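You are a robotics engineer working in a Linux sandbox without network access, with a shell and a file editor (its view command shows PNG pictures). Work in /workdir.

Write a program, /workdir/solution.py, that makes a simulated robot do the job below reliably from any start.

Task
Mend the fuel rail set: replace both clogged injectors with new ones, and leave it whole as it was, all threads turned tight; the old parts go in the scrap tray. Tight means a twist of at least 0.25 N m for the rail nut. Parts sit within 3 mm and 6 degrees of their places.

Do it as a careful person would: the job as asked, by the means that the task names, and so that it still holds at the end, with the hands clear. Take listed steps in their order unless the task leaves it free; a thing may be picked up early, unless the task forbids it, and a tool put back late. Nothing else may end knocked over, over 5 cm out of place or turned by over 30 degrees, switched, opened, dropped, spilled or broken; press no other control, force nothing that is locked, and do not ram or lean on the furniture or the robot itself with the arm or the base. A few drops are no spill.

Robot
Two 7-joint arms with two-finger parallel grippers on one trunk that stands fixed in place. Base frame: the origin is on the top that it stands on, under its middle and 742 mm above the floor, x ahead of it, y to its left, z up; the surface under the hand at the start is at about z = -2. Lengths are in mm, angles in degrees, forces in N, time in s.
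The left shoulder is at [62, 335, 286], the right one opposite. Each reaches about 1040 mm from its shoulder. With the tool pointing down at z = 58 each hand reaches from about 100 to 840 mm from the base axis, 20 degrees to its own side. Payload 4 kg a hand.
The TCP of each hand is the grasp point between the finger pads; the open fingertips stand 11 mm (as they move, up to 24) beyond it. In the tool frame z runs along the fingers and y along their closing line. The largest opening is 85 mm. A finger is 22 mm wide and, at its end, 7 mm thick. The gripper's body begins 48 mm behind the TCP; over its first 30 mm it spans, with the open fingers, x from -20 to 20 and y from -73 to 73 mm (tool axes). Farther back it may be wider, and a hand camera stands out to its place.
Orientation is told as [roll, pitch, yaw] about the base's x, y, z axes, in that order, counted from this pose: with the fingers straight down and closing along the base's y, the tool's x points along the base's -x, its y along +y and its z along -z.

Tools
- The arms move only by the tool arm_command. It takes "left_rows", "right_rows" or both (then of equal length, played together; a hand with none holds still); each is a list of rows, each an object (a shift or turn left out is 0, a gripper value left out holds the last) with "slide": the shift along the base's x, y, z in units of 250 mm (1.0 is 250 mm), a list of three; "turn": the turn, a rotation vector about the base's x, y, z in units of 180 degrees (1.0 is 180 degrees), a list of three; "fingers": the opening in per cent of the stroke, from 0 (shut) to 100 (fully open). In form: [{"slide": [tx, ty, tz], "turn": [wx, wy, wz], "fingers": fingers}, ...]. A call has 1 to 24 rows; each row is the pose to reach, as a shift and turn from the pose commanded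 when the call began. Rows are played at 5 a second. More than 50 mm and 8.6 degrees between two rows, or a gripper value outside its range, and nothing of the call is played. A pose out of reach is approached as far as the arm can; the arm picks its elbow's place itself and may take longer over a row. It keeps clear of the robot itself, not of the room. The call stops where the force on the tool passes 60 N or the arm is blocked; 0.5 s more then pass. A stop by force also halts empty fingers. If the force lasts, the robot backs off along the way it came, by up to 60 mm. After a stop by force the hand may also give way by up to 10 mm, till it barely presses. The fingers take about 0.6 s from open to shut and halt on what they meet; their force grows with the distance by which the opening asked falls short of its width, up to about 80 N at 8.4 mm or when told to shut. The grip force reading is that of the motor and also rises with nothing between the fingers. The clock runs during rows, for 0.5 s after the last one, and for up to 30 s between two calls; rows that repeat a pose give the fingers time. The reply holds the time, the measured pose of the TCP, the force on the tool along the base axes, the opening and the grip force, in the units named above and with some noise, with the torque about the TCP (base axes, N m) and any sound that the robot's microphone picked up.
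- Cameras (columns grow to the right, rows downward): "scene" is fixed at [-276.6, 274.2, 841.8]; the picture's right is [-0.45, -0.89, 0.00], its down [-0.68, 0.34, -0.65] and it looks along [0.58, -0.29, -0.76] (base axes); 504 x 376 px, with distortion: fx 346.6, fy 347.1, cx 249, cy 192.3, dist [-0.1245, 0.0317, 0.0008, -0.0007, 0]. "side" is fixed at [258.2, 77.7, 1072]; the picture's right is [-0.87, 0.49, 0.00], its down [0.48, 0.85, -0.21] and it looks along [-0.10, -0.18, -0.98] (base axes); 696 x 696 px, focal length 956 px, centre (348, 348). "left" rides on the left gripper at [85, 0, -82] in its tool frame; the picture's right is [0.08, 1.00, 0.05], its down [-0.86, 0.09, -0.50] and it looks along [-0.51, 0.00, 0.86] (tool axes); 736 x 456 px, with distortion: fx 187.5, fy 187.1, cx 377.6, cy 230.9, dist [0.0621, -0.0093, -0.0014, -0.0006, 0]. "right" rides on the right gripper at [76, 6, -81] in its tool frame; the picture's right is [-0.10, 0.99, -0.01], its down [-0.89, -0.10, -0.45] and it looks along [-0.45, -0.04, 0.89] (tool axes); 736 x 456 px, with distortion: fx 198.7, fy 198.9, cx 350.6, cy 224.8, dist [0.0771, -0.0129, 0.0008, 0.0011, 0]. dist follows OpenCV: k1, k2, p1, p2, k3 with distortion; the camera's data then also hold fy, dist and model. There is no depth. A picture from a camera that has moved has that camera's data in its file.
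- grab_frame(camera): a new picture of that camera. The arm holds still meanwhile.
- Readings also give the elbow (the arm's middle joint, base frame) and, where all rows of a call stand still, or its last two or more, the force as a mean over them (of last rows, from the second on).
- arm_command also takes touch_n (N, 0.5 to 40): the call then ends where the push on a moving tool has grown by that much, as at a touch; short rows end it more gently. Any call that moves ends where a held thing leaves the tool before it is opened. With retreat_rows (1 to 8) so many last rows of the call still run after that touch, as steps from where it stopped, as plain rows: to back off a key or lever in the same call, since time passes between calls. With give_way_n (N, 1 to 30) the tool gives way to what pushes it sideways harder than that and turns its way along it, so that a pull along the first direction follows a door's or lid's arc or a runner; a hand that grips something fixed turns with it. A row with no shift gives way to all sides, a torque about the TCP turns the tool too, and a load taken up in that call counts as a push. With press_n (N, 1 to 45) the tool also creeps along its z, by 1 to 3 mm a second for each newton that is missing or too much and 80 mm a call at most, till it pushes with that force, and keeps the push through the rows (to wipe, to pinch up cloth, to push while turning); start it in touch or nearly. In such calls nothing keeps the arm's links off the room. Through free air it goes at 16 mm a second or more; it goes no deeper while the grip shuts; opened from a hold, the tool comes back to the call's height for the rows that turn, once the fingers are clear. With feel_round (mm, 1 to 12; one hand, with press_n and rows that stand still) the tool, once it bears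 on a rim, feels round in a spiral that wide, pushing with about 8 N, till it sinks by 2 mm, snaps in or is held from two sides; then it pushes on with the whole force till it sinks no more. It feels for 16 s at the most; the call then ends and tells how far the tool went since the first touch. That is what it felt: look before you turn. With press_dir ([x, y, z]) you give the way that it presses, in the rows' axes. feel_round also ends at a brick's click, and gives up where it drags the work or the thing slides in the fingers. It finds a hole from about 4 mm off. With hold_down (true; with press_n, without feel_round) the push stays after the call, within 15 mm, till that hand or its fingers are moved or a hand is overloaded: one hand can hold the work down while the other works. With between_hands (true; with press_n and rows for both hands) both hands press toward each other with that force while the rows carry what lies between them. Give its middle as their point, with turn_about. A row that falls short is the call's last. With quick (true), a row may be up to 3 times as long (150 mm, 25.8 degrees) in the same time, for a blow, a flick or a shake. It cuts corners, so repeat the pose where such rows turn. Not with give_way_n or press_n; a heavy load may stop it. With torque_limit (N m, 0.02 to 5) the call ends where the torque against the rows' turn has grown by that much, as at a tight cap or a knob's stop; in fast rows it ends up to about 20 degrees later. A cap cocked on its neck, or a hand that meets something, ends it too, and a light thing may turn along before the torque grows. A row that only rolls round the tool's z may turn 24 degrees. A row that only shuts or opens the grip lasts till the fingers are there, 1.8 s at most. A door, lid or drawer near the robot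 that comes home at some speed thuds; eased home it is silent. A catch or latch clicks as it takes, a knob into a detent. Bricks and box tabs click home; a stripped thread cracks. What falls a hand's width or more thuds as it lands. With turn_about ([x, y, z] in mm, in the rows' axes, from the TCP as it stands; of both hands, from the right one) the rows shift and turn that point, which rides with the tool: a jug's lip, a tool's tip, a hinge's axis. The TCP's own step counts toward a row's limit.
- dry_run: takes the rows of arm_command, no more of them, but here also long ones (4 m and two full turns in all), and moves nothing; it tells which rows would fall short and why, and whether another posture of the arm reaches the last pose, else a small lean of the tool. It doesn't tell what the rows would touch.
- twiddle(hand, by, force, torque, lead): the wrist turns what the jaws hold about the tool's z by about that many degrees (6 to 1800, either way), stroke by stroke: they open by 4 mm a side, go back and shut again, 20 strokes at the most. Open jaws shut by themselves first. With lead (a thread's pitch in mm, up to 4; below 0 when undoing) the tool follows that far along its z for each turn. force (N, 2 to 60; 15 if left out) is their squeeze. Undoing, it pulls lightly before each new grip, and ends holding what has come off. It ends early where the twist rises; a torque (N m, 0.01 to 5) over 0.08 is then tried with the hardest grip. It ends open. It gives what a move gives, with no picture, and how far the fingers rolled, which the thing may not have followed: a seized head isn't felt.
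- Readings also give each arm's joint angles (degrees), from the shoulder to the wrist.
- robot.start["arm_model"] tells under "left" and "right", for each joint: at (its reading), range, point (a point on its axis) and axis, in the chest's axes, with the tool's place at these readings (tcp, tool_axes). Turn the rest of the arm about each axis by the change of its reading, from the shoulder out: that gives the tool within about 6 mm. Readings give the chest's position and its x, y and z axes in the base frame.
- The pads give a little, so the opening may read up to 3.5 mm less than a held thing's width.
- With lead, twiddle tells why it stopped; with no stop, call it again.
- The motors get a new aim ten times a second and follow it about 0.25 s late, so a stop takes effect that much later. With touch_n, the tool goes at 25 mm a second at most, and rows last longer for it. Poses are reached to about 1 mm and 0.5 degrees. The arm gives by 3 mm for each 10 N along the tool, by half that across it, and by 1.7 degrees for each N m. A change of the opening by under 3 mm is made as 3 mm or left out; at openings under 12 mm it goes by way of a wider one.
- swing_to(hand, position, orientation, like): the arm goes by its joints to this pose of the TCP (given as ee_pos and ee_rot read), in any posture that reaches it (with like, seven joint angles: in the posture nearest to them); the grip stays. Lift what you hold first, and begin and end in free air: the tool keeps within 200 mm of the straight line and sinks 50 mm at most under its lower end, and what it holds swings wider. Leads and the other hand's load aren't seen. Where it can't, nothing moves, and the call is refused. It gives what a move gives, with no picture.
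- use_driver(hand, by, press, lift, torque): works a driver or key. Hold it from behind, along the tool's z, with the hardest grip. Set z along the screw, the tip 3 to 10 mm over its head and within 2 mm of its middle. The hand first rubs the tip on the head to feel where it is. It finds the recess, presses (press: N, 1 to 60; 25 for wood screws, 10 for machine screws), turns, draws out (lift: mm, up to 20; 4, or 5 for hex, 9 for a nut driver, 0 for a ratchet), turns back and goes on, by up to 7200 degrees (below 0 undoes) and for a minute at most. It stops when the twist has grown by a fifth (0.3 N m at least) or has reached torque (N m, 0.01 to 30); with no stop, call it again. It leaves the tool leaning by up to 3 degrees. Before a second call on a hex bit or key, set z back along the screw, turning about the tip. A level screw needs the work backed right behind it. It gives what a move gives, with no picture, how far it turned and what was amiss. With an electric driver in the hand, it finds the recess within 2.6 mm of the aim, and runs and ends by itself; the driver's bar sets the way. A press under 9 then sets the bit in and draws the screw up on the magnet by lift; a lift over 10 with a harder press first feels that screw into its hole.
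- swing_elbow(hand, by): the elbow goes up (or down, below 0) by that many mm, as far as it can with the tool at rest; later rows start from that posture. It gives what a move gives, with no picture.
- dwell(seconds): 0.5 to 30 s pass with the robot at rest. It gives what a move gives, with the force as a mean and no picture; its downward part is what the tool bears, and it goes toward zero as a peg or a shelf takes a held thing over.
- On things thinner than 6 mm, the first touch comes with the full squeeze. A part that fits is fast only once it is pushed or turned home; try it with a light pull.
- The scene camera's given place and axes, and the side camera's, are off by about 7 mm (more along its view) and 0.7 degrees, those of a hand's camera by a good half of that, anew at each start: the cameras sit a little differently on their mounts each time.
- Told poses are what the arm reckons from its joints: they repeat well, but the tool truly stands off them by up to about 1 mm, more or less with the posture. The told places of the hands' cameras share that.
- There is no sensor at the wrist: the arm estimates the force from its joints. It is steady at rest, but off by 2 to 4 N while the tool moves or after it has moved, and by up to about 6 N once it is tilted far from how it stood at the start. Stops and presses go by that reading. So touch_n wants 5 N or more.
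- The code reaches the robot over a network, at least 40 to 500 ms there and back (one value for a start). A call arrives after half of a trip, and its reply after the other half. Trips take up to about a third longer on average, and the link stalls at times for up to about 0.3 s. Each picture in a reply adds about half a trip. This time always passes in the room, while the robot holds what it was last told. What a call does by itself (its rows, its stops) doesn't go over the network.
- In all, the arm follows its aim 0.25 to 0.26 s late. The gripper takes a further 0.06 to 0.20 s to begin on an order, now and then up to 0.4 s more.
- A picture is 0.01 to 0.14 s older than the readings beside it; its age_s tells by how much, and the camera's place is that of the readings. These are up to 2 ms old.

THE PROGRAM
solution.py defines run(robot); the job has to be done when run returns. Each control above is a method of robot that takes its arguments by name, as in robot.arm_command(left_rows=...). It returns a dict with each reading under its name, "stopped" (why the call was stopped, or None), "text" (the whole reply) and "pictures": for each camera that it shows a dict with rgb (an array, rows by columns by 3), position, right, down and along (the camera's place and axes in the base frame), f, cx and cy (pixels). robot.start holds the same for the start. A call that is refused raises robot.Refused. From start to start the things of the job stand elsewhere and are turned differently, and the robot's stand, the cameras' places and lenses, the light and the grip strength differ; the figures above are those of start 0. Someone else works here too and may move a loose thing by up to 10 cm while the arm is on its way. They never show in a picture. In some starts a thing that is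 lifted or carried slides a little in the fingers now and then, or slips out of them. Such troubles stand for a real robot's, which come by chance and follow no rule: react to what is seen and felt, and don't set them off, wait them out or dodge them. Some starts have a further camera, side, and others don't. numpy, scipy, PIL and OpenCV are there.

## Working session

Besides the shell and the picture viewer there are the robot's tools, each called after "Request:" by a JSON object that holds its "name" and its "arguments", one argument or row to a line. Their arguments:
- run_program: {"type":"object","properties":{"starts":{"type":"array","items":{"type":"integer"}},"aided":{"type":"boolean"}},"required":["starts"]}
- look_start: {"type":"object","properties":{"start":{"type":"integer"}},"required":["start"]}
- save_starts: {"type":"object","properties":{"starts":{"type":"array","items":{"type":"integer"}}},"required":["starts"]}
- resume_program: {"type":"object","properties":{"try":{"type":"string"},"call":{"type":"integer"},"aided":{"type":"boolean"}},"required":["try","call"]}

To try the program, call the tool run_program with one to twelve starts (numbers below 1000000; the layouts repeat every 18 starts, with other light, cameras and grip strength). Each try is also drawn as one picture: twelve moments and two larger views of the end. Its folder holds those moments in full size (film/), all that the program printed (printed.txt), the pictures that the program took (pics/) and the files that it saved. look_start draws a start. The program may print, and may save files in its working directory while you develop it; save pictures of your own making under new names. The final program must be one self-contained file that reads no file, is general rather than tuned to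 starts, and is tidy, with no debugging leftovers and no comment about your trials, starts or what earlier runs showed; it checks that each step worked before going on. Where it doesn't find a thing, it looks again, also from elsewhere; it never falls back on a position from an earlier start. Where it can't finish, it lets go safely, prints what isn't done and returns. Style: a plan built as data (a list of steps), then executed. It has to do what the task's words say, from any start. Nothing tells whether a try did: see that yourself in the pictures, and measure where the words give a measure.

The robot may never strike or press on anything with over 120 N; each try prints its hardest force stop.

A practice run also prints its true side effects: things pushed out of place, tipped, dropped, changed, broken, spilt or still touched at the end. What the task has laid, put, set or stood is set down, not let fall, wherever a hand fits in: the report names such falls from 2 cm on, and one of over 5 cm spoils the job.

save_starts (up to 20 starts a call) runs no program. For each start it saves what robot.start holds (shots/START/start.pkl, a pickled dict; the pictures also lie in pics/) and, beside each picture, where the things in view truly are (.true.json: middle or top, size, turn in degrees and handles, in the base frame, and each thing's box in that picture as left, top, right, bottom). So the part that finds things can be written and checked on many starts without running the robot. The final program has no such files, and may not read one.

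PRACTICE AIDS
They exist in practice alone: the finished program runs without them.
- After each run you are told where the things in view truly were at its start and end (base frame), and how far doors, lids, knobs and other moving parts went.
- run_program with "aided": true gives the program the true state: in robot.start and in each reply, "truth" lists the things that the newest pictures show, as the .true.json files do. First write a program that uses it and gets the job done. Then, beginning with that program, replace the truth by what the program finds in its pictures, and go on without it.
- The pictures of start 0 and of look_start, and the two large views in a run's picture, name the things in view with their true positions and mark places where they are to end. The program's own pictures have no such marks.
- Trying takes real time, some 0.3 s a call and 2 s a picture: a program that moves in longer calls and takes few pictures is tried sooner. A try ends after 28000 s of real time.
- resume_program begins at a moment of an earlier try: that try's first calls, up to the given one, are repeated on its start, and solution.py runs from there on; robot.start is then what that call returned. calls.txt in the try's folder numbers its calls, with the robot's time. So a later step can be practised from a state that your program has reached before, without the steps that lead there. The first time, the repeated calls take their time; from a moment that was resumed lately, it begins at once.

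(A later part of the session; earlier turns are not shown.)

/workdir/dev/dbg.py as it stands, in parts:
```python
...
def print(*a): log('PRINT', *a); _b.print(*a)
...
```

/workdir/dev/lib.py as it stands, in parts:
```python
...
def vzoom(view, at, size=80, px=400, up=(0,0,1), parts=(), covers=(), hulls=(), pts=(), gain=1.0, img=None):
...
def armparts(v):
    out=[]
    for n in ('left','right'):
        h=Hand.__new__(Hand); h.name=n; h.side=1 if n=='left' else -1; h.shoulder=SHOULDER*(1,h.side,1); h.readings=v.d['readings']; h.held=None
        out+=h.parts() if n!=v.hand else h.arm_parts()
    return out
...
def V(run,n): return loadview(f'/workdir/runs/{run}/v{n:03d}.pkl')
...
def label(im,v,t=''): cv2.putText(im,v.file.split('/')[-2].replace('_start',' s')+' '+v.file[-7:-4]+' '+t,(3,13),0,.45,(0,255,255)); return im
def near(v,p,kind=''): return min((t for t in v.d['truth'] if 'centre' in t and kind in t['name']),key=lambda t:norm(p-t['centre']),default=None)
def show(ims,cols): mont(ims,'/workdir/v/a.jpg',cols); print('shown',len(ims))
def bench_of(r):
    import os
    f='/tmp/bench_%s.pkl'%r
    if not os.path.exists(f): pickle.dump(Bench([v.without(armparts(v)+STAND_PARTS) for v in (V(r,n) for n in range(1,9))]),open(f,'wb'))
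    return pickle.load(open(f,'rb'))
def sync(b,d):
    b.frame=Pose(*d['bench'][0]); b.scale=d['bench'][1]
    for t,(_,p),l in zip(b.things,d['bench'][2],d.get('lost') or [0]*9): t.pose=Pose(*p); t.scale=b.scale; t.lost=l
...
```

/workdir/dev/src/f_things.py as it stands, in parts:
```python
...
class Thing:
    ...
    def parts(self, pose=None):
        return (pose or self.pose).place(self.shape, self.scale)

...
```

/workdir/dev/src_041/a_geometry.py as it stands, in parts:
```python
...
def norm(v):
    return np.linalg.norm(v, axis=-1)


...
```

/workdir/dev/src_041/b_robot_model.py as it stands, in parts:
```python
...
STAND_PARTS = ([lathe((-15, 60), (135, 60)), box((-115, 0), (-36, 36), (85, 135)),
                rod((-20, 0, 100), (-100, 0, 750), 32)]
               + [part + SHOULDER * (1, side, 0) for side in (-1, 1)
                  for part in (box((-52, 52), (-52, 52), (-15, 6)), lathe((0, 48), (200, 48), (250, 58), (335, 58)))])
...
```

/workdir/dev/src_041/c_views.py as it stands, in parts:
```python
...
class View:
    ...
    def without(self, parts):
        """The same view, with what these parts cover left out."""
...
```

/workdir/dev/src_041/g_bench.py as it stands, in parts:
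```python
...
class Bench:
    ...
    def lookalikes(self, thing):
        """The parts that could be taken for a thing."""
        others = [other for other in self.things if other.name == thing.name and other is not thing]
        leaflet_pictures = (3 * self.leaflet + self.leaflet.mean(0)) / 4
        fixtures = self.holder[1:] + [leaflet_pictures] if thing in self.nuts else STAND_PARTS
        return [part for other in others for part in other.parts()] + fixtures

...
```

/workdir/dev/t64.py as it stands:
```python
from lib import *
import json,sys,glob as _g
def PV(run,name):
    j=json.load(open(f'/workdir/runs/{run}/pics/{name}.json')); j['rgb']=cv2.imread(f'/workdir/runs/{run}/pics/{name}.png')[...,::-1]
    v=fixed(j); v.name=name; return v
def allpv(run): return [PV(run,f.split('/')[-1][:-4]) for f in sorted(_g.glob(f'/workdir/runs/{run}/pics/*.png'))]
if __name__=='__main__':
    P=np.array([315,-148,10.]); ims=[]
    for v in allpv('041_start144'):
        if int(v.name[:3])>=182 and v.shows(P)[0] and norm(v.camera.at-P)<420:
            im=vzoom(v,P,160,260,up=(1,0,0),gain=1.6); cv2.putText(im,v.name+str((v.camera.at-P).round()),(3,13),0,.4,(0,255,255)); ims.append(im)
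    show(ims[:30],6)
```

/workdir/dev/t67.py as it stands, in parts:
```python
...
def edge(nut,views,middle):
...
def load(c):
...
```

```bash
cd /workdir/dev && grep -n "STEP\|DROP\|PRINT\|SEE" ../runs/046_start62/log.txt | sed 's/  */ /g; s/cpu.*//' | cut -c1-150 | awk 'NR>140' | grep -v "match 0.[012]" | awk 'NR>28' | head -70; sed -n 586,604p ../runs/046_start62/log.txt | sed 's/  */ /g; s/ q \[[^]]*\]//' | cut -c1-170
```

```text
1058:2385.8 #1119 SEE nut find match 0.53 [599.2 317.8 7.7] yaw 0.0 tilt 90.0 | err [ 6.2 -4.2 1.7] yaw 149.0 tilt 90 
1064:2403.6 #1126 SEE nut find match 0.53 [589.2 319.8 7.7] yaw 0.0 tilt 90.0 | err [-3.8 -2.2 1.7] yaw 149.0 tilt 90 
1070:2417.7 #1133 SEE nut find match 0.53 [603. 322. 7.7] yaw 0.0 tilt 90.0 | err [10. 0. 1.7] yaw 149.0 tilt 90 
1075:2428.4 #1139 SEE nut find match 0.56 [590. 323. 7.7] yaw 0.0 tilt 90.0 | err [-3. 1. 1.7] yaw 149.0 tilt 90 
1079:2436.7 #1143 SEE nut fit match 0.55 [591. 322. 9.7] yaw 0.0 tilt 90.0 | err [-2. 0. 3.7] yaw 149.0 tilt 90 
1080:2436.7 #1143 SEE nut fit match 0.55 [598. 324. 7.7] yaw 0.0 tilt 90.0 | err [5. 2. 1.7] yaw 149.0 tilt 90 
1099:2483.1 #1164 SEE nut find match 0.81 [593.5 316.4 5.2] yaw 0.0 tilt 0.0 | err [0.5 0.4 4.2] yaw 135.0 tilt 0 
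1103:2492.0 #1168 SEE nut fit match 0.72 [593.9 316.3 5. ] yaw 0.0 tilt 0.0 | err [0.9 0.3 4. ] yaw 135.0 tilt 0 
1104:2492.0 #1168 SEE nut fit match 0.82 [594.2 316. 4.9] yaw 0.0 tilt 0.0 | err [ 1.2 -0. 3.9] yaw 135.0 tilt 0 
1110:2501.5 #1173 SEE nut fit_in_hand [593.6 316.1 2.5] yaw 0.2 tilt 0.4 | err [0.6 0.1 1.5] yaw 135.0 tilt 0 grip [-0.5 0. 30. ] chg [-0. 0. 2.7] [-0
1114:2511.2 #1177 SEE nut fit_in_hand [305.2 52.4 151.1] yaw -60.4 tilt 0.2 | err [ 0.2 -0.6 1.1] yaw 74.0 tilt 1 grip [-0.5 0. 29.4] chg [-0. 0. 2.2]
1120:2518.9 #1182 SEE nut fit_in_hand [306.2 52.2 139.6] yaw -59.8 tilt 0.2 | err [ 1.2 -0.8 0.6] yaw 75.0 tilt 0 grip [-0.5 -0. 30.7] chg [ 0. -0. 3.
1127:2527.7 #1188 SEE nut fit_in_hand [308. 51. 141.8] yaw -59.9 tilt 0.2 | err [ 2. -1. 2.8] yaw 76.0 tilt 0 grip [-0.5 -0. 29.7] chg [ 0. -0. 2.5] [
1134:2536.2 #1194 SEE nut fit_in_hand [304.5 53.7 137.6] yaw -60.2 tilt 0.4 | err [-0.5 0.7 -0.4] yaw 72.0 tilt 0 grip [-0.5 -0. 33.7] chg [ 0. -0. 6.
1141:2545.0 #1200 SEE nut fit_in_hand [304.6 51.2 140.8] yaw -59.8 tilt 0.2 | err [ 0.6 -0.8 0.8] yaw 75.0 tilt 0 grip [-0.5 -0. 34. ] chg [ 0. -0. 6.
1144:2548.9 #1202 PRINT Trouble in the step 'screw the first rail nut on tight': the nut slipped out of the left hand.
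1147:2552.6 #1204 STEP screw the first rail nut on tight
1154:2565.9 #1212 SEE nut find match 0.88 [305.4 52.4 133. ] yaw 0.0 tilt 0.0 | err [0.4 0.4 1. ] yaw 73.0 tilt 0 
1159:2577.2 #1218 SEE nut find match 0.90 [305.5 52.3 133. ] yaw 0.0 tilt 0.0 | err [0.5 0.3 1. ] yaw 73.0 tilt 0 
1163:2585.5 #1222 SEE nut fit match 0.86 [305.5 52.3 133. ] yaw 0.0 tilt 0.0 | err [0.5 0.3 1. ] yaw 73.0 tilt 0 
1164:2585.5 #1222 SEE nut fit match 0.84 [305.5 52.3 132.8] yaw 0.0 tilt 0.0 | err [0.5 0.3 0.8] yaw 73.0 tilt 0 
1170:2595.6 #1227 SEE nut fit_in_hand [305.4 52.4 132.8] yaw 0.3 tilt 0.4 | err [0.4 0.4 0.8] yaw 74.0 tilt 0 grip [-0.2 0. 27.4] chg [-0. 0. 0.2] [-0
1174:2603.5 #1231 SEE nut fit_in_hand [305.6 52.6 153.6] yaw -20.1 tilt 0.2 | err [0.6 0.6 0.6] yaw 53.0 tilt 1 grip [-0.2 -0. 27.7] chg [ 0. -0. 0.4]
1191:2637.6 #1248 SEE nut find match 0.94 [305.4 52.3 132.1] yaw 0.0 tilt 0.0 | err [0.4 0.3 0.1] yaw -66.0 tilt 0 
1244:2803.9 #1301 SEE nut find match 0.90 [305.4 52.3 124.4] yaw 0.0 tilt 0.0 | err [0.4 0.3 0.4] yaw 6.0 tilt 0 
1272:2884.3 #1329 SEE nut find match 0.91 [305.3 52.4 124.3] yaw 0.0 tilt 0.0 | err [0.3 0.4 0.3] yaw 4.0 tilt 0 
1339:2961.6 #1380 PRINT A rail nut has taken a twist of 0.37 N m.
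1340:2961.6 #1380 STEP screw the second rail nut on tight
1351:2993.1 #1393 SEE nut find match 0.83 [144.2 100.2 -0.5] yaw 0.0 tilt 0.0 | err [-0.8 -0.8 -1.5] yaw -23.0 tilt 0 
1355:3003.1 #1397 SEE nut fit match 0.85 [144.3 100.6 -0.2] yaw 0.1 tilt 0.3 | err [-0.7 -0.4 -1.2] yaw -23.0 tilt 0 
1356:3003.1 #1397 SEE nut fit match 1.00 [143.9 100.7 -0.9] yaw 0.1 tilt 0.3 | err [-1.1 -0.3 -1.9] yaw -23.0 tilt 0 
1361:3010.4 #1401 SEE nut fit_in_hand [145. 100.4 1.7] yaw 0.2 tilt 0.6 | err [ 0. -0.6 0.7] yaw -23.0 tilt 0 grip [ 0.2 -0. 25.8] chg [-0. -0. -1.4] 
1363:3015.2 #1403 DROP nut
1365:3019.4 #1404 PRINT Trouble in the step 'screw the second rail nut on tight': the nut slipped out of the right hand.
1368:3022.9 #1406 STEP screw the second rail nut on tight
1375:3035.9 #1414 SEE nut find match 0.40 [238.4 -36.6 3.7] yaw 0.0 tilt 90.0 | err [ 3.4 -9.6 2.7] yaw 105.0 tilt 180 
1381:3052.1 #1421 SEE nut find match 0.51 [234.4 -30.6 5.7] yaw 0.0 tilt 90.0 | err [-0.6 -3.6 4.7] yaw 105.0 tilt 180 
1387:3066.9 #1428 SEE nut find match 0.55 [234.1 -28.1 -1. ] yaw 180.0 tilt 180.0 | err [-0.9 -1.1 -2. ] yaw 105.0 tilt 180 
1393:3080.6 #1435 SEE nut find match 0.49 [241. -40. 3.7] yaw 0.0 tilt 90.0 | err [ 6. -13. 2.7] yaw 105.0 tilt 180 
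1403:3111.8 #1447 SEE nut find match 0.87 [235.2 -27.2 1.9] yaw 180.0 tilt 180.0 | err [ 0.2 -0.2 0.9] yaw 105.0 tilt 180 
1407:3120.2 #1451 SEE nut fit match 0.82 [235.3 -27.1 1.4] yaw 180.0 tilt 180.0 | err [ 0.3 -0.1 0.4] yaw 105.0 tilt 180 
1408:3120.2 #1451 SEE nut fit match 0.73 [235.4 -26.9 0.9] yaw 180.0 tilt 180.0 | err [ 0.4 0.1 -0.1] yaw 105.0 tilt 180 
1426:3166.7 #1471 SEE nut find match 0.52 [585.9 372.9 3.7] yaw 0.0 tilt 90.0 | err [-3.1 -2.1 -2.3] yaw -162.0 tilt 90 
1431:3176.8 #1477 SEE nut find match 0.53 [587.9 373.9 5.7] yaw 0.0 tilt 90.0 | err [-1.1 -1.1 -0.3] yaw -162.0 tilt 90 
1436:3187.9 #1483 SEE nut find match 0.52 [586.9 374.9 3.7] yaw 0.0 tilt 90.0 | err [-2.1 -0.1 -2.3] yaw -162.0 tilt 90 
1442:3201.1 #1490 SEE nut find match 0.54 [591.9 370.9 7.7] yaw 0.0 tilt 90.0 | err [ 2.9 -4.1 1.7] yaw -162.0 tilt 90 
1448:3215.5 #1497 SEE nut find match 0.53 [590.9 373.9 3.7] yaw 0.0 tilt 90.0 | err [ 1.9 -1.1 -2.3] yaw -162.0 tilt 90 
1455:3233.8 #1505 SEE nut find match 0.53 [593.9 370.9 5.7] yaw 0.0 tilt 90.0 | err [ 4.9 -4.1 -0.3] yaw -162.0 tilt 90 
1461:3247.6 #1512 SEE nut find match 0.53 [594. 373. 7.7] yaw 0.0 tilt 90.0 | err [ 5. -2. 1.7] yaw -162.0 tilt 90 
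1466:3258.5 #1518 SEE nut find match 0.53 [586. 375. 7.7] yaw 0.0 tilt 90.0 | err [-3. 0. 1.7] yaw -162.0 tilt 90 
1471:3269.4 #1524 SEE nut find match 0.54 [587. 374. 3.7] yaw 0.0 tilt 90.0 | err [-2. -1. -2.3] yaw -162.0 tilt 90 
1477:3283.6 #1531 SEE nut find match 0.32 [357. 34. 3.7] yaw 0.0 tilt 90.0 | err [ 52. -18. -120.3] yaw 2.0 tilt 0 
1529:3421.7 #1592 PRINT Trouble in the step 'screw the second rail nut on tight': the nut is nowhere to be seen.
1532:3426.7 #1594 STEP screw the second rail nut on tight
1538:3440.8 #1602 SEE nut find match 0.54 [586.9 368.9 3.7] yaw 0.0 tilt 90.0 | err [-2.1 -6.1 -2.3] yaw -162.0 tilt 90 
1543:3450.8 #1608 SEE nut find match 0.53 [586.9 368.9 3.7] yaw 0.0 tilt 90.0 | err [-2.1 -6.1 -2.3] yaw -162.0 tilt 90 
1549:3465.2 #1615 SEE nut find match 0.54 [589.9 373.9 3.7] yaw 0.0 tilt 90.0 | err [ 0.9 -1.1 -2.3] yaw -162.0 tilt 90 
1555:3478.3 #1622 SEE nut find match 0.53 [592.9 371.9 3.7] yaw 0.0 tilt 90.0 | err [ 3.9 -3.1 -2.3] yaw -162.0 tilt 90 
1562:3498.0 #1630 SEE nut find match 0.53 [593.9 371.9 3.7] yaw 0.0 tilt 90.0 | err [ 4.9 -3.1 -2.3] yaw -162.0 tilt 90 
1569:3517.6 #1638 SEE nut find match 0.54 [592.9 370.9 3.7] yaw 0.0 tilt 90.0 | err [ 3.9 -4.1 -2.3] yaw -162.0 tilt 90 
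1575:3531.3 #1645 SEE nut find match 0.54 [596. 373. 5.7] yaw 0.0 tilt 90.0 | err [ 7. -2. -0.3] yaw -162.0 tilt 90 
1580:3542.1 #1651 SEE nut find match 0.53 [587. 373. 5.7] yaw 0.0 tilt 90.0 | err [-2. -2. -0.3] yaw -162.0 tilt 90 
1585:3550.4 #1657 SEE nut find match 0.54 [592. 370. 3.7] yaw 0.0 tilt 90.0 | err [ 3. -5. -2.3] yaw -162.0 tilt 90 
1591:3564.6 #1664 SEE nut find match 0.31 [348. 34. 3.7] yaw 0.0 tilt 90.0 | err [ 43. -18. -120.3] yaw 2.0 tilt 0 
1638:3684.7 #1718 PRINT Trouble in the step 'screw the second rail nut on tight': the nut is nowhere to be seen.
1641:3689.6 #1720 STEP screw the second rail nut on tight
1649:3709.5 #1730 SEE nut find match 0.55 [590.9 374.9 5.7] yaw 0.0 tilt 90.0 | err [ 1.9 -0.1 -0.3] yaw -162.0 tilt 90 
1654:3717.8 #1736 SEE nut find match 0.53 [592.9 373.9 5.7] yaw 0.0 tilt 90.0 | err [ 3.9 -1.1 -0.3] yaw -162.0 tilt 90 
1659:3727.0 #1742 SEE nut find match 0.53 [585.9 374.9 3.7] yaw 0.0 tilt 90.0 | err [-3.1 -0.1 -2.3] yaw -162.0 tilt 90 
1665:3740.3 #1749 SEE nut find match 0.53 [587.9 373.9 7.7] yaw 0.0 tilt 90.0 | err [-1.1 -1.1 1.7] yaw -162.0 tilt 90 
1274.1 #571 L follow<move<settle [291.7 226.4 38.8] [ -0.2 -31.8 -119.9] g 35.5 F [-1 0 0] T 0.06
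1275.4 #572 L follow<move<settle [292.2 227.5 38.5] [ 0.1 -32.2 -120. ] g 35.5 F [-1 0 0] T 0.06
1278.5 #573 L shift<feel<close_on [286.7 218.8 21.2] [ 0.1 -32.2 -120. ] g 35.5 F [0 1 1] T 0.39
1280.0 #574 L set_gap<close_on<pick_up [286.8 218.9 21.4] [ 0.1 -32.2 -120. ] g 22.4 F [0 1 1] T 0.4
1284.2 #575 L shift<lift<pick_up [287.1 218.1 51.6] [ 0.2 -32.2 -120.1] g 22.4 F [-1 0 -1] T 0.15
1285.9 #576 L follow<move<travel [291. 225.2 64. ] [ 0.1 -32.2 -120. ] g 22.4 F [ 0 0 -1] T 0.14
1291.7 #578 L follow<travel<travel [586.8 310.9 42.8] [ -0.1 40.1 -120.3] g 22.4 F [0 0 0] T -0.01
1295.3 #579 L ease_posture<travel<travel [586.8 311.3 42.9] [ -0.1 40.1 -120.3] g 22.4 F [ 1 -1 -1] T 0.06 left hand out of reach, approached as far as the arm can: row 1
1299.1 #580 L shift<feel<park [586.8 310.9 21.1] [ -0.2 40.1 -120.4] g 22.4 F [-1 0 1] T 0.0 stopped in row 15 (left hand): the force on the tool changed by as much as wa
1301.0 #581 L shift<feel<park [587. 310.8 21.1] [ -0.1 40.1 -120.4] g 22.4 F [-1 1 1] T -0.25 stopped in row 4 (left hand): the force on the tool changed by as much as wa
1302.4 #582 L set_gap<let_go<park [587. 310.9 21. ] [ -0.1 40.1 -120.3] g 34.8 F [-1 2 0] T -0.26
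1304.1 #583 L follow<move<let_go [575.1 290.8 48. ] [ -0.1 40.1 -120.3] g 34.8 F [0 1 0] T -0.24
1305.9 #584 L set_gap<travel<travel [575.1 291.1 47.6] [ -0.1 40.1 -120.3] g 84.7 F [0 1 0] T -0.24
1310.1 #586 L follow<travel<travel [595.3 325.5 82.6] [ 0. -0.3 -120.1] g 84.7 F [0 1 1] T 0.01
1310.1 #587 view 85 left look<look<look_at
1315.9 #589 L follow<travel<travel [595.2 323.9 83. ] [ -0.1 0.2 150.3] g 84.7 F [0 1 0] T -0.08
1318.1 #590 L ease_posture<travel<travel [595. 324.5 82.3] [ -0.1 0.2 150.3] g 84.7 F [-1 2 -1] T -0.05 left hand out of reach, approached as far as the arm can: row 1
1318.1 #591 view 86 left look<look<look_at
1318.1 #591 SEE nut find match 0.55 [590.2 322.8 7.7] yaw 0.0 tilt 90.0 | err [-2.8 0.8 1.7] yaw 149.0 tilt 90 cpu 1.0
```

```bash
cd /workdir/dev && cat > t70.py <<'E'
from lib import *
r='046_start62'; ims=[]
for n in (85,86,87,88,89,90,91,92):
    v=V(r,n); ims.append(label(vzoom(v,(593,322,6),70,300,up=(1,0,0.01)),v))
show(ims,4)
E
python3 t70.py; diff <(sed -n '/def fit_on_edge/,/def fit(/p' src_041/f_things.py) <(sed -n '/def fit_on_edge/,/def fit(/p' src/f_things.py); cat t67.py; cat t35.py
```

```text
shown 8
17c17
<         return placed(middles[place], yaws[way]), min(speckle / 5, 0.54 + contrasts.max() / 4)
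---
>         return placed(middles[place], yaws[way]), min(speckle / 5.5, 0.535 + contrasts.max() / 4)
# features of on-edge candidates (top-3 per pair) on all recorded nut pairs
from t65 import *
import collections,glob
def feats(views,places):
    (disc, ring) = lathe(*((0, radius) for radius in (3, 6, 9, 18, 21, 24)), sides=12).reshape(2, 3, 12, 3); out=[]
    for view in views:
        light=np.log(view.tint("light") + 10)
        speckle = np.sqrt(cv2.cornerMinEigenVal(light, 3).clip(0))
        pi,po=view.project(places[:, None, None] + disc),view.project(places[:, None, None] + ring)
        inner = sample(speckle * view.clear, pi).mean(1); outer = sample(np.where(view.empty, speckle, 1), po).max(1)
        e=sample(view.empty, view.project(places)); i=np.percentile(inner, 25, axis=1)
        out.append([e*i/(np.percentile(outer,q,axis=1)+.004) for q in (30,10,0)]+[i,(outer<.9).sum(1)])
    return np.array(out)
def edge(nut,views,middle):
    def placed(middle, yaw, up=Z): return nut.centred(middle, axes_from(turn(Z * yaw) @ X, up))
    middles, yaws = middle + box(range(-10, 11), range(-10, 11), (-2, 0, 2)), range(0, 360, 6)
    C = np.zeros((len(views),len(yaws), len(middles)))
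    for view,contrasts in zip(views,C):
        light = np.log(view.tint("light") + 10); light += 0.3 * cv2.morphologyEx(light, cv2.MORPH_GRADIENT, np.ones((3, 3)))
        for row, yaw in zip(contrasts, yaws):
            on, off = (sample(light, view.project(middles[:, None] + points)) for points in placed(ORIGIN, yaw, view.camera.at - middle).place(NUT_SIDE, nut.scale))
            row += (on.mean(1) - off.mean(1) - 0.6 * (on.std(1) + off.std(1)))
    way, place = np.unravel_index(C.mean(0).argmax(), C.shape[1:])
    return middles[place],C[:,way,place]
def cases():
    A=pickle.load(open('/tmp/nutpairs.pkl','rb')); seen=collections.Counter(); B=[]
    for a in A:
        k=(a[0],tuple(a[4].round(-1)),a[6]); seen[k]+=1
        if seen[k]<=(14 if a[6] else 8): B.append(a)
    names=[f.split('/')[-1][:-4] for f in sorted(glob.glob(f'/workdir/runs/{RUN}/pics/*.png')) if 194<=int(f.split('/')[-1][:3])<=524]
    return B+[(RUN,p) for p in zip(names[::2],names[1::2])]
W=[]
def load(c):
    if c[0]==RUN:
        if not W: W.extend(setup())
        w,b,nut,look=W; vs=[look(n) for n in c[1]]; t=vs[0].tool; place=t.at+t.axes[:,2]*(12-t.at[2])/t.axes[2,2]
        far=min(norm(place-v.tool.at) for v in vs)>200 and not any(abs(norm(place-v.tool.at)-230)<8 for v in vs); tc=np.array([315,-148,10.])
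        return b,nut,vs,place,far,tc,90,norm(tc-place)<(260 if far else 125),'144 '+c[1][0]
    r,n,place,far,tc,ttilt,inview=c
    b=bench_of(r); vs=[V(r,n),V(r,n+1)]; e=vs[1].d; vs=[v.without(armparts(v)) for v in vs]
    sync(b,e); nut=b.nuts['second' in e['tag']]; nut.mounted=False
    vs=[v.without(b.lookalikes(nut)) for v in vs]
    for v in vs: v.empty=v.without(b.parts([nut])+STAND_PARTS).clear
    return b,nut,vs,place,far,tc,ttilt,inview,'%s_%s %d'%(r[1:3],r[-2:],n)
if __name__=='__main__':
    for c in cases()[int(sys.argv[1])::2]:
        b,nut,vs,place,far,tc,ttilt,inview,name=load(c)
        spots = Chart.around((*place[:2], b.table + 12), 260 if far else 125, 4).points.reshape(-1, 3); R=feats(vs,spots)[:,1].min(0)
        cands=[]
        for _ in range(2): p=spots[R.argmax()]; cands.append((p,R.max())); R[norm(spots-p)<25]=0
        if inview and 60<ttilt<120 and all(norm(p-tc)>14 for p,_ in cands): cands.append((tc,-1))
        for k,(p,r) in enumerate(cands):
            m,C=edge(nut,vs,p); F=feats(vs,m+box((-4,0,4),(-4,0,4),(0,)))
            print('TRUE' if norm(m-tc)<12 and 60<ttilt<120 else 'flat' if norm(m-tc)<16 else 'false',name,'far' if far else 'near',k,'sp',*F[:,:3].min(0).max(1).round(1),'C',*C.round(2),'per',*F[:,1].max(1).round(1),'n',*F[:,4,4].astype(int),m.round(),flush=True)
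from lib import *
import lib,sys,collections,os
if os.environ.get('X'): exec(open(os.environ['X']).read(),lib.__dict__)
A=pickle.load(open('/tmp/nutpairs.pkl','rb')); seen=collections.Counter(); B=[]
for a in A:
    k=(a[0],tuple(a[4].round(-1)),a[6]); seen[k]+=1
    if seen[k]<=(14 if a[6] else 8): B.append(a)
part=int(sys.argv[1])
for r,n,place,far,tc,ttilt,inview in B[part::2]:
    b=bench_of(r); vs=[V(r,n),V(r,n+1)]; e=vs[1].d; vs=[v.without(armparts(v)) for v in vs]
    sync(b,e); nut=b.nuts['second' in e['tag']]; nut.mounted=False
    vs=[v.without(b.lookalikes(nut)) for v in vs]
    for v in vs: v.empty=v.without(b.parts([nut])+STAND_PARTS).clear
    P,match=nut.find(vs,place,260 if far else 125,b.table); c=nut.middle(P); tilt=angle_between(P.axes[:,2],Z); ok=norm(c-tc)<14
    tag='ok' if ok and (far and match>.3 or match>.55 and abs(tilt-ttilt)<20 and norm(c-tc)<4) else 'WEAK' if ok else 'FALSE' if match>.55 and not far else 'MISS' if inview else 'lure' if match>.3 else 'none'
    print(tag,r[1:3]+'_'+r[-2:],n,'far' if far else '   ','m%.2f'%match,c.round(),'err',(c-tc).round(1),'t%d/%d'%(tilt,ttilt),'lone %.1f %.1f'%tuple(lib.knurling(vs,np.array([c,tc]))))
```

View /workdir/v/a.jpg

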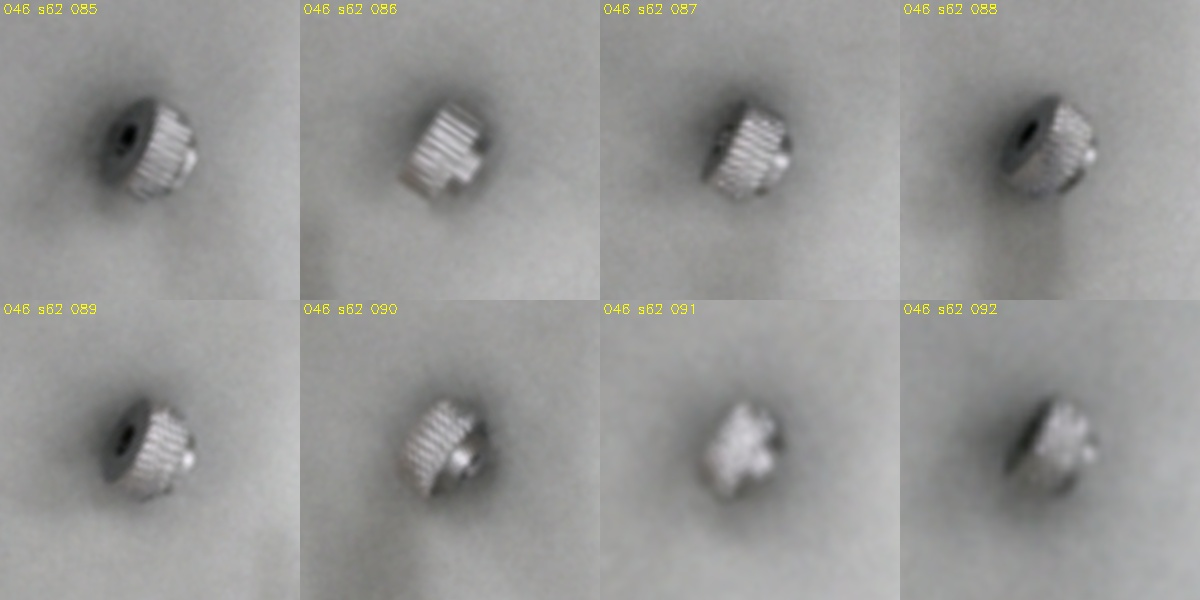

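```bash
cd /workdir/dev && grep -l "nutpairs.pkl','wb'" *.py; cat $(grep -l "nutpairs.pkl','wb'" *.py | head -1); cat t65.py | head -30; cat par.sh; nproc; ls -la /tmp/nutpairs.pkl
```

```text
t34.py
# cache nut search pairs with truth
from lib import *
import sys,os
out=[]
for r in sys.argv[1:]:
    b=bench_of(r)
    if r=='028_start99':
        _m=meta
        def m2(r):
            M=_m(r)
            for n,d in M: d['truth']=[dict(name='rail nut',centre=[308,254,4],tilt=90,yaw=0)] if d['call']>514 else None
            return M
        import lib; lib.meta=m2
    for n,vs,place,far,e in pairs(r):
        sync(b,e); nut=b.nuts['second' in e['tag']]; other=b.nuts['second' not in e['tag']]
        T=[t for t in e['truth'] if t['name']=='rail nut']
        if not T or not nut.lost: continue
        t=max(T,key=lambda t:norm(other.middle()-t['centre'])); tc=np.array(t['centre'],float)
        if norm(tc-other.middle())<15: tc=np.array([0,0,-900.])
        inview=norm((tc-place)[:2])<(260 if far else 125) and all(v.shows(tc).all() for v in vs)
        out.append((r,n,place,far,tc,t['tilt'],inview))
pickle.dump(out,open('/tmp/nutpairs.pkl','wb'))
import collections
C=collections.Counter((r,tuple(tc.round(-1)),round(tilt),iv) for r,n,p,f,tc,tilt,iv in out)
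for k,c in C.items(): print(k[0],np.array(k[1]),k[2],k[3],c)
from t64 import *
import os
RUN='041_start144'
def setup():
    class Rb:
        class Refused(Exception): pass
        def dry_run(s,**k): return dict(text='every row is in reach')
    rb=Rb(); rb.start=pickle.load(open('/workdir/shots/144/start.pkl','rb')); w=Worker(rb)
    def pic(name):
        j=json.load(open(f'/workdir/runs/{RUN}/pics/{name}.json')); j['rgb']=cv2.imread(f'/workdir/runs/{RUN}/pics/{name}.png')[...,::-1]; return j
    views=[]
    for h,ns in zip(w.hands,((0,10,15,20),(0,28,33,38))):
        ps=[pic('%03d_%s'%(n,h.name)) for n in ns]; h.calibrate(ps)
        views+=[h.look(p).without(h.arm_parts(camera_of(p)@h.mount.inverse())+w.other(h).parts(None if h.side>0 or p is ps[0] else w.other(h).rest)+STAND_PARTS) for p in ps]
    if not os.path.exists('/tmp/b144.pkl'): pickle.dump(Bench(views),open('/tmp/b144.pkl','wb'))
    w.bench=b=pickle.load(open('/tmp/b144.pkl','rb')); b.nuts[0].pose=upright((420,451,b.table)); b.nuts[0].mounted=False
    nut=b.nuts[1]; nut.lost=True; nut.mounted=False
    def look(name):
        h=w.hands[name.endswith('right')]; p=pic(name); tool=camera_of(p)@h.mount.inverse()
        v=h.look(p).without(h.arm_parts(tool)+w.other(h).parts(w.other(h).rest)+b.lookalikes(nut)); v.empty=v.without(w.surroundings(nut)).clear; v.tool=tool; v.name=name; return v
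    return w,b,nut,look
if __name__=='__main__':
    w,b,nut,look=setup(); P=np.array([315,-148,10.])
    print(b.table,b.scale,b.frame.local(P)/b.scale)
    for yaw in (-82,-60,-100,98):
        nut.pose=nut.centred(P,axes_from(turn(Z*yaw)@X,Z)); best=[]
        for h in w.hands:
            S=Solid(w.surroundings(nut))
            for g in nut.grasps(b.table):
                for play in (12,6):
#!/bin/bash
# par.sh script args... : splits args over two processes
export OMP_NUM_THREADS=1 OPENBLAS_NUM_THREADS=1; s=$1; shift; R=("$@"); n=$(( (${#R[@]}+1)/2 ))
python3 $s ${R[@]:0:$n} > /tmp/o1 2>&1 & python3 $s ${R[@]:$n} > /tmp/o2 2>&1; wait; cat /tmp/o1 /tmp/o2
2
-rw-r--r-- 1 agent agent 76689 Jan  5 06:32 /tmp/nutpairs.pkl
```

```bash
cd /workdir/dev && cp /tmp/nutpairs.pkl /tmp/nutpairs_old.pkl && python3 - <<'E'
import pickle
print(sorted({a[0] for a in pickle.load(open('/tmp/nutpairs_old.pkl','rb'))}))
E
sed -e 's/if not T or not nut.lost: continue/if not T: continue/' -e "s#/tmp/nutpairs.pkl#/tmp/nutpairs_46.pkl#" t34.py > t71.py; export OMP_NUM_THREADS=1; time python3 t71.py $(cd ../runs; ls -d 046*) 2>&1 | tail -70
```

```text
['023_start44', '024_start54', '024_start56', '024_start57', '024_start58', '024_start59', '024_start60', '024_start61', '024_start62', '024_start63', '025_start54', '025_start57', '025_start59', '025_start60', '025_start61', '025_start63', '025_start64', '025_start65', '025_start66', '028_start99']
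046_start55 [ 50. -30.   0.] 90 True 17
046_start56 [550. 490.   0.] 180 True 2
046_start56 [570. 530.  10.] 90 True 1
046_start56 [590. 510.   0.] 0 True 1
046_start56 [600. 500.   0.] 0 True 1
046_start56 [380. 440.   0.] 0 True 2
046_start56 [150. 150.   0.] 0 True 1
046_start57 [ 340. -200.   10.] 0 True 2
046_start57 [420. 550.   0.] 0 True 1
046_start57 [ 570. -150.    0.] 0 True 2
046_start57 [ 580. -180.    0.] 180 True 2
046_start57 [ 490. -180.   10.] 90 True 1
046_start57 [ 520. -180.    0.] 0 True 1
046_start58 [ 380. -110.   10.] 90 True 2
046_start58 [ 550. -340.   10.] 0 True 1
046_start58 [ -60. -200.   10.] 180 False 1
046_start58 [ -60. -200.   10.] 180 True 1
046_start58 [450. 540.  10.] 90 True 1
046_start58 [ 410. -250.   10.] 0 True 1
046_start58 [ 540. -320.   10.] 0 True 1
046_start58 [ 440. -300.   10.] 0 True 1
046_start58 [ 630. -970. -730.] 180 False 81
046_start59 [440. 450.   0.] 0 True 2
046_start59 [180.  70.   0.] 0 True 2
046_start59 [230.  50.   0.] 0 True 2
046_start59 [170. 120.   0.] 0 True 1
046_start60 [ 270. -180.    0.] 0 True 2
046_start60 [ 280. -180.    0.] 0 True 1
046_start60 [ 300. -160.    0.] 0 True 1
046_start60 [ 290. -160.    0.] 0 True 1
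046_start60 [ 300. -170.    0.] 0 True 1
046_start60 [ 310. -170.    0.] 0 True 1
046_start60 [ 330. -170.    0.] 0 True 1
046_start61 [280. 260.   0.] 0 True 2
046_start61 [130.  90.   0.] 0 True 1
046_start61 [ 470. -280.    0.] 0 True 1
046_start61 [ 450. -280.   10.] 90 True 2
046_start61 [150. -80.   0.] 0 True 1
046_start62 [ 310. -240.  130.] 0 True 2
046_start62 [440. 200.   0.] 0 True 1
046_start62 [280. 210.   0.] 180 True 2
046_start62 [590. 320.  10.] 90 True 50
046_start62 [590. 320.  10.] 90 False 28
046_start62 [590. 320.   0.] 0 True 1
046_start62 [300.  50. 130.] 0 True 2
046_start62 [140. 100.   0.] 0 True 1
046_start62 [240. -30.   0.] 180 True 5
046_start62 [590. 380.  10.] 90 True 24
046_start62 [590. 380.  10.] 90 False 16
046_start62 [480. 180.   0.] 0 True 1
046_start63 [180. 240.   0.] 0 True 2
046_start63 [ 220. -210.    0.] 0 True 2
046_start63 [120. 130.   0.] 0 True 1
046_start63 [110. 240.   0.] 0 True 2
046_start63 [130. 130.   0.] 0 True 2
046_start63 [ 320. -300.    0.] 0 True 1
046_start63 [ 310. -290.    0.] 0 True 2
046_start64 [400. 150.  10.] 180 True 2
046_start64 [350. 280.  10.] 90 True 1
046_start64 [350. 300.  10.] 0 True 1
046_start64 [ 490. -360.   10.] 180 True 2
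046_start64 [ 420. -500.   10.] 180 True 2
046_start64 [360. 250.  10.] 90 True 1
046_start64 [ 160. -100.   10.] 0 True 1
046_start64 [450. 270.  10.] 0 True 1
046_start64 [430. 110.  10.] 90 True 2
046_start64 [360. 280.  10.] 0 True 1
046_start64 [140. -70.  10.] 0 True 1
046_start65 [600. 440.   0.] 90 True 1
046_start65 [ 390. -280.   -0.] 0 True 1
real	2m17.122s
user	2m5.193s
sys	0m3.182s
```

```bash
cd /workdir/dev && cat > t72.py <<'E'
# dataset of close on-edge nut pairs
from lib import *
import collections
A=pickle.load(open('/tmp/nutpairs_old.pkl','rb'))+pickle.load(open('/tmp/nutpairs_46.pkl','rb')); pickle.dump(A,open('/tmp/nutpairs.pkl','wb'))
seen=collections.Counter(); out=[]; ims=[]
for r,n,place,far,tc,ttilt,inview in A:
    if far or not inview or not 70<ttilt<110 or norm((tc-place)[:2])>40: continue
    k=(r,tuple(tc.round(-1))); seen[k]+=1
    if seen[k]>6: continue
    b=bench_of(r); vs=[V(r,n),V(r,n+1)]; e=vs[1].d; vs=[v.without(armparts(v)) for v in vs]
    sync(b,e); nut=b.nuts['second' in e['tag']]
    vs=[v.without(b.lookalikes(nut)) for v in vs]
    for v in vs: v.empty=v.without(b.parts([nut])+STAND_PARTS).clear
    t=near(vs[1],tc,'rail nut') if e['truth'] else None
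    out.append(dict(r=r,n=n,k=k,vs=vs,tc=tc,yaw=t and t['yaw'],table=b.table,scale=b.scale,place=place))
    if seen[k]==1: ims+=[label(vzoom(v,tc,60,170,up=(1,0,.01)),v,str(t and t['yaw'])) for v in vs]
pickle.dump(out,open('/tmp/edge.pkl','wb')); print(len(out),len(seen)); show(ims,10)
E
OMP_NUM_THREADS=1 python3 t72.py; sed -n 1,275p src/c_views.py
```

```text
32 15
shown 30
# ---------------------------------------------------------------- pictures

# A tint is the least of some linear mixes of r, g and b; a pixel has it where it passes a share of its brightness.
TINTS = {"green": ([(-0.75, 1, -0.25)], 0.5), "blue": ([(-0.7, -0.3, 1)], 0.5), "red": ([(1, -0.8, -0.2)], 0.9),
         "brown": ([(0, 1.3, -1.3), (1, -1, 0), (-0.7, 2, 0)], 0.2),
         "dark": ([(-1 / 3, -1 / 3, -1 / 3)], 0.0), "light": ([(1 / 3, 1 / 3, 1 / 3)], 0.0)}


def sample(image, pixels):
    """The image's values at these pixels, zero outside it."""
    return map_coordinates(image, [pixels[..., 1], pixels[..., 0]], order=1, output=np.float32)


def paint(canvas, pixels, value=1):
    """Fills the convex hull of the pixels."""
    if len(pixels) > 2:
        cv2.fillConvexPoly(canvas, cv2.convexHull(np.round(pixels * 8).astype(np.int32)), value, shift=3)
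    return canvas


def camera_of(picture):
    return Pose(np.array(picture["position"], float),
                Rotation.from_matrix(np.column_stack([picture[k] for k in ("right", "down", "along")])).as_matrix())


class View:
    """A white-balanced picture with its camera. `clear` is 1 where it counts, `empty` where it shows no known thing."""

    def __init__(self, picture, camera):
        self.camera = camera
        self.focal = np.array([picture["f"], picture.get("fy", picture["f"])])
        self.centre = np.array([picture["cx"], picture["cy"]])
        self.dist = np.array(picture.get("dist", np.zeros(5)), float)
        rgb = np.asarray(picture["rgb"], np.float32)
        some = rgb[::4, ::4].reshape(-1, 3) + 1
        some = some[some.mean(1) > np.percentile(some.mean(1), 30)]
        some = some / some.mean(1, keepdims=True)
        greyish = some[np.ptp(some, axis=1) <= np.percentile(np.ptp(some, axis=1), 60)]
        self.rgb = rgb / np.median(greyish, axis=0)
        self.clear = self.empty = np.ones(rgb.shape[:2], np.uint8)
        self.tints, self.masks = {}, {}

    def project(self, points):
        """The pixels of points; those far outside the lens's field are put well outside the picture."""
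        c = self.camera.local(points)
        depth = np.maximum(c[..., 2], np.hypot(c[..., 0], c[..., 1]) / 12 + 1e-9)
        x, y = c[..., 0] / depth, c[..., 1] / depth
        k1, k2, p1, p2, k3 = self.dist
        r = x * x + y * y
        s = np.minimum(r, 5.0)
        gain = 1 + s * (k1 + s * (k2 + s * k3))
        bent = [x * gain + 2 * p1 * x * y + p2 * (r + 2 * x * x), y * gain + p1 * (r + 2 * y * y) + 2 * p2 * x * y]
        return np.stack(bent, -1) * self.focal + self.centre

    def rays(self, pixels):
        flat = ((np.asarray(pixels, float) - self.centre) / self.focal).reshape(-1, 1, 2)
        flat = cv2.undistortPoints(flat, np.eye(3), self.dist)[:, 0]
        rays = unit(np.column_stack([flat, np.ones(len(flat))])) @ self.camera.axes.T
        return rays.reshape(np.shape(pixels)[:-1] + (3,))

    def hit(self, pixels, height):
        """Where the pixels' rays meet a level plane."""
        rays = self.rays(pixels)
        return self.camera.at + rays * ((height - self.camera.at[2]) / np.minimum(rays[..., 2:], -1e-3))

    def shows(self, points):
        return sample(self.clear, self.project(np.atleast_2d(points))) > 0.99

    def without(self, parts):
        """The same view, with what these parts cover left out."""
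        covered = np.zeros_like(self.clear)
        for part in parts:
            points = wireframe([part], 40) if np.ptp(part, axis=0).max() > 150 else part
            paint(covered, self.project(points[unit(self.camera.local(points))[:, 2] > 0.2]))
        view = copy.copy(self)
        view.clear = self.clear * (cv2.dilate(covered, np.ones((3, 3), np.uint8)) == 0)
        return view

    def seen_from(self, frame):
        """The same view, with its camera given in another frame."""
        view = copy.copy(self)
        view.camera = frame.inverse() @ self.camera
        return view

    def tint(self, name):
        if name not in self.tints:
            self.tints[name] = cv2.GaussianBlur((self.rgb @ np.float32(TINTS[name][0]).T).min(2), (0, 0), 0.6)
        return self.tints[name]

    def mask(self, name):
        if name not in self.masks:
            self.masks[name] = self.tint(name) > 4 + TINTS[name][1] * self.tint("light")
        return self.masks[name] & self.clear


class Chart:
    """A grid of points on a level plane, on which several views can be compared."""

    def __init__(self, xs, ys, height, step):
        self.step = step
        grids = np.meshgrid(np.arange(*xs, step), np.arange(*ys, step), [height], indexing="ij")
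        self.points = np.stack(grids, -1)[:, :, 0]

    @classmethod
    def around(cls, point, reach, step):
        return cls((point[0] - reach, point[0] + reach), (point[1] - reach, point[1] + reach), point[2], step)

    def votes(self, views, mask_of):
        """For each point, the share of the views showing it whose mask holds there."""
        hits, seen = 0.0, 0.0
        for view in views:
            pixels = view.project(self.points)
            hits, seen = hits + sample(mask_of(view), pixels), seen + sample(view.clear, pixels)
        return hits / np.maximum(seen, 1)

    def patches(self, mask, least, most=np.inf):
        """The points of each connected patch with an area (mm2) between the bounds, the largest first."""
        _, labels, stats, _ = cv2.connectedComponentsWithStats(mask.astype(np.uint8))
        areas = stats[:, cv2.CC_STAT_AREA] * self.step ** 2
        return [self.points[labels == k] for k in np.argsort(-areas) if k and least <= areas[k] <= most]


def crossing(sightings):
    """The point nearest to the rays of sightings (view, point); if they leave it open, at the first one's height."""
    weights, target = 0.002 * np.outer(Z, Z), 0.002 * sightings[0][1][2] * Z
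    for view, point in sightings:
        ray = unit(point - view.camera.at)
        across = np.eye(3) - np.outer(ray, ray)
        weights, target = weights + across, target + across @ point
    return np.linalg.solve(weights, target)


def contrast(views, places, pale, dark):
    """For each place, how much lighter (as a logarithm) the views show it at the pale offsets than at the dark ones."""
    total, count = 0.0, 0.5
    for view in views:
        light, means, weight = np.log(view.tint("light") + 10) * view.clear, [], 1.0
        for offsets in (pale, dark):
            pixels = view.project(places[:, None] + offsets)
            seen = sample(view.clear, pixels).mean(1)
            means.append(sample(light, pixels).mean(1) / np.maximum(seen, 1e-3))
            weight = weight * seen
        total, count = total + weight * (means[0] - means[1]), count + weight
    return total / count


def rectangle(points):
    """The smallest level rectangle round points: its pose, with x along its longer side, and its size."""
    centre, size, yaw = cv2.minAreaRect(np.float32(points[:, :2]))
    return upright((*centre, points[0, 2]), yaw + 90 * (size[1] > size[0])), sorted(size, reverse=True)


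def hidden(points, eye, cover):
    """Which points a convex part hides from an eye."""
    faces = ConvexHull(cover).equations
    at_eye, at_points = faces[:, :3] @ eye + faces[:, 3], points @ faces[:, :3].T + faces[:, 3]
    crossings = at_eye / (at_eye - at_points + 1e-12)
    enters = np.where(at_eye > at_points, crossings, 0).max(1)
    leaves = np.where(at_eye > at_points, np.inf, crossings).min(1)
    return (enters < leaves) & (enters < 1 - 1 / norm(points - eye))


def outline(view, parts, covers=()):
    """Points along the outline of convex parts: weights over their vertices, and outward normals.

    Stretches within another part, or behind one of the covers, are left out.
    """
    def polygon(vertices):
        pixels = view.project(vertices)
        order = cv2.convexHull(pixels.astype(np.float32), returnPoints=False)[:, 0]
        sides = pixels[np.roll(order, -1)] - pixels[order]
        normals = unit(sides[:, ::-1] * (1, -1))
        return order, norm(sides), normals, (normals * pixels[order]).sum(1)

    vertices = np.vstack(parts)
    polygons = [polygon(part) for part in parts]
    weights, normals, owners, first = [], [], [], 0
    for k, (order, lengths, outward, _) in enumerate(polygons):
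        ends = np.cumsum(lengths)
        along = np.linspace(0, ends[-1], int(np.clip(ends[-1] / 1.5, 16, 240)), endpoint=False) + 1e-6
        side = np.minimum(np.searchsorted(ends, along), len(order) - 1)
        rest = (ends[side] - along) / np.maximum(lengths[side], 1e-9)
        weight = np.zeros((len(along), len(vertices)))
        weight[np.arange(len(along)), first + order[side]] = rest
        weight[np.arange(len(along)), first + np.roll(order, -1)[side]] += 1 - rest
        weights.append(weight)
        normals.append(outward[side])
        owners.append(np.full(len(along), k))
        first += len(parts[k])
    weights, normals, owners = np.vstack(weights), np.vstack(normals), np.concatenate(owners)
    points = weights @ vertices
    pixels = view.project(points)
    keep = (sample(view.clear, pixels + normals) > 0.99) & (sample(view.clear, pixels - normals) > 0.99)
    for k, (_, _, outward, offsets) in enumerate(polygons):
        keep &= (owners == k) | (((pixels + normals) @ outward.T - offsets).max(1) > 0.7)
    for cover in covers:
        keep &= ~hidden(points, view.camera.at, cover)
    return weights[keep], normals[keep]


def falls(view, tint, pixels, normals):
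    """By how much a tint falls along the normals; "any" takes any change of colour, "line" a dark line."""
    def at(name, offset):
        return sample(view.tint(name), pixels + offset * normals)

    if tint == "line":
        return np.minimum(at("light", -1.8), at("light", 1.8)) - at("light", 0)
    if tint == "any":
        return np.sqrt(sum((at(name, -0.8) - at(name, 0.8)) ** 2 for name in ("light", "blue", "red")))
    return at(tint, -0.8) - at(tint, 0.8)


def find_edges(view, tint, pixels, normals, reach):
    """Where the tint falls most steeply along each normal, within reach pixels, and by how much."""
    steps = np.arange(-reach, reach + 0.01, 0.25)
    fall = falls(view, tint, pixels[:, None] + normals[:, None] * steps[:, None], normals[:, None])
    peak = (fall * (1 - 0.3 * (steps / reach) ** 2)).argmax(1)
    strength = fall[np.arange(len(peak)), peak]
    weight = np.clip(fall - 0.6 * strength[:, None], 1e-9, None) * (abs(steps - steps[peak][:, None]) < 1.6)
    return pixels + normals * ((weight * steps).sum(1) / weight.sum(1))[:, None], strength


def align(views, shape, spreads, reaches=(6, 4, 3, 2.5, 2.5)):
    """Fits a shape's outlines to the edges in the views.

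    shape(x) lists (tint, parts, covers); each x is expected within its spread of zero.
    Returns x and, for each outline, the share of it that then lies on an edge.
    """
    spreads = np.array(spreads, float)
    x = np.zeros(len(spreads))
    shares = np.zeros(len(shape(x)))
    for reach in reaches:
        shapes = [shape(x)] + [shape(x + step) for step in np.diag(spreads * 1e-3)]
        slopes, misses, strengths, owners = [], [], [], []
        for (k, (tint, parts, covers)), view in itertools.product(enumerate(shapes[0]), views):
            weights, normals = outline(view, parts, covers)
            if len(weights) < 4:
                continue
            pixels = view.project(weights @ np.array([np.vstack(version[k][1]) for version in shapes]))
            edges, strength = find_edges(view, tint, pixels[0], normals, reach)
            slopes.append(((pixels[1:] - pixels[0]) * normals).sum(2).T * 1e3)
            misses.append(((edges - pixels[0]) * normals).sum(1))
            strengths.append(np.clip(strength / max(np.percentile(strength, 60), 8.0), 0, 1))
            owners += [k] * len(weights)
        if not slopes:
            break
        slopes, misses, strengths = np.vstack(slopes), np.concatenate(misses), np.concatenate(strengths)
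        change = np.zeros(len(x))
        for slack in np.geomspace(reach / 2, reach / 6, 5):
            weighted = slopes.T * strengths ** 2 / (1 + ((misses - slopes @ change) / slack) ** 2)
            change = np.linalg.solve(weighted @ slopes + np.eye(len(x)), weighted @ misses - x / spreads)
        x = x + change * spreads
        on_edge = (abs(misses - slopes @ change) < 1.0) & (strengths > 0.35)
        shares = np.bincount(owners, on_edge, len(shares)) / np.maximum(np.bincount(owners, None, len(shares)), 1)
    return x, shares


def overlap(views, tint, parts, covers=()):
    """How well the parts cover the patch of a tint where they are, from 0 to 1."""
    middle, both, either = np.vstack(parts).mean(0), 0, 1
    for view in views:
        pixels = view.project(np.vstack(parts))
        span = 1.4 * np.ptp(pixels, axis=0).max()
        corner = (pixels.min(0) + pixels.max(0) - span) / 2
        grid = corner + np.dstack(np.meshgrid(np.arange(96), np.arange(96))) * span / 96
        drawn = np.zeros((96, 96), np.uint8)
        for part in parts:
            paint(drawn, (view.project(part) - corner) * 96 / span)
        for cover in covers:
            if norm(cover.mean(0) - view.camera.at) < norm(middle - view.camera.at):
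                paint(drawn, (view.project(cover) - corner) * 96 / span, 2)
        counted = (drawn < 2) & (sample(view.clear, grid) > 0.99)
        seen = sample(view.mask(tint), grid)[counted] > 0.5
        both, either = both + np.sum(seen & (drawn[counted] > 0)), either + np.sum(seen | (drawn[counted] > 0))
    return both / either
```

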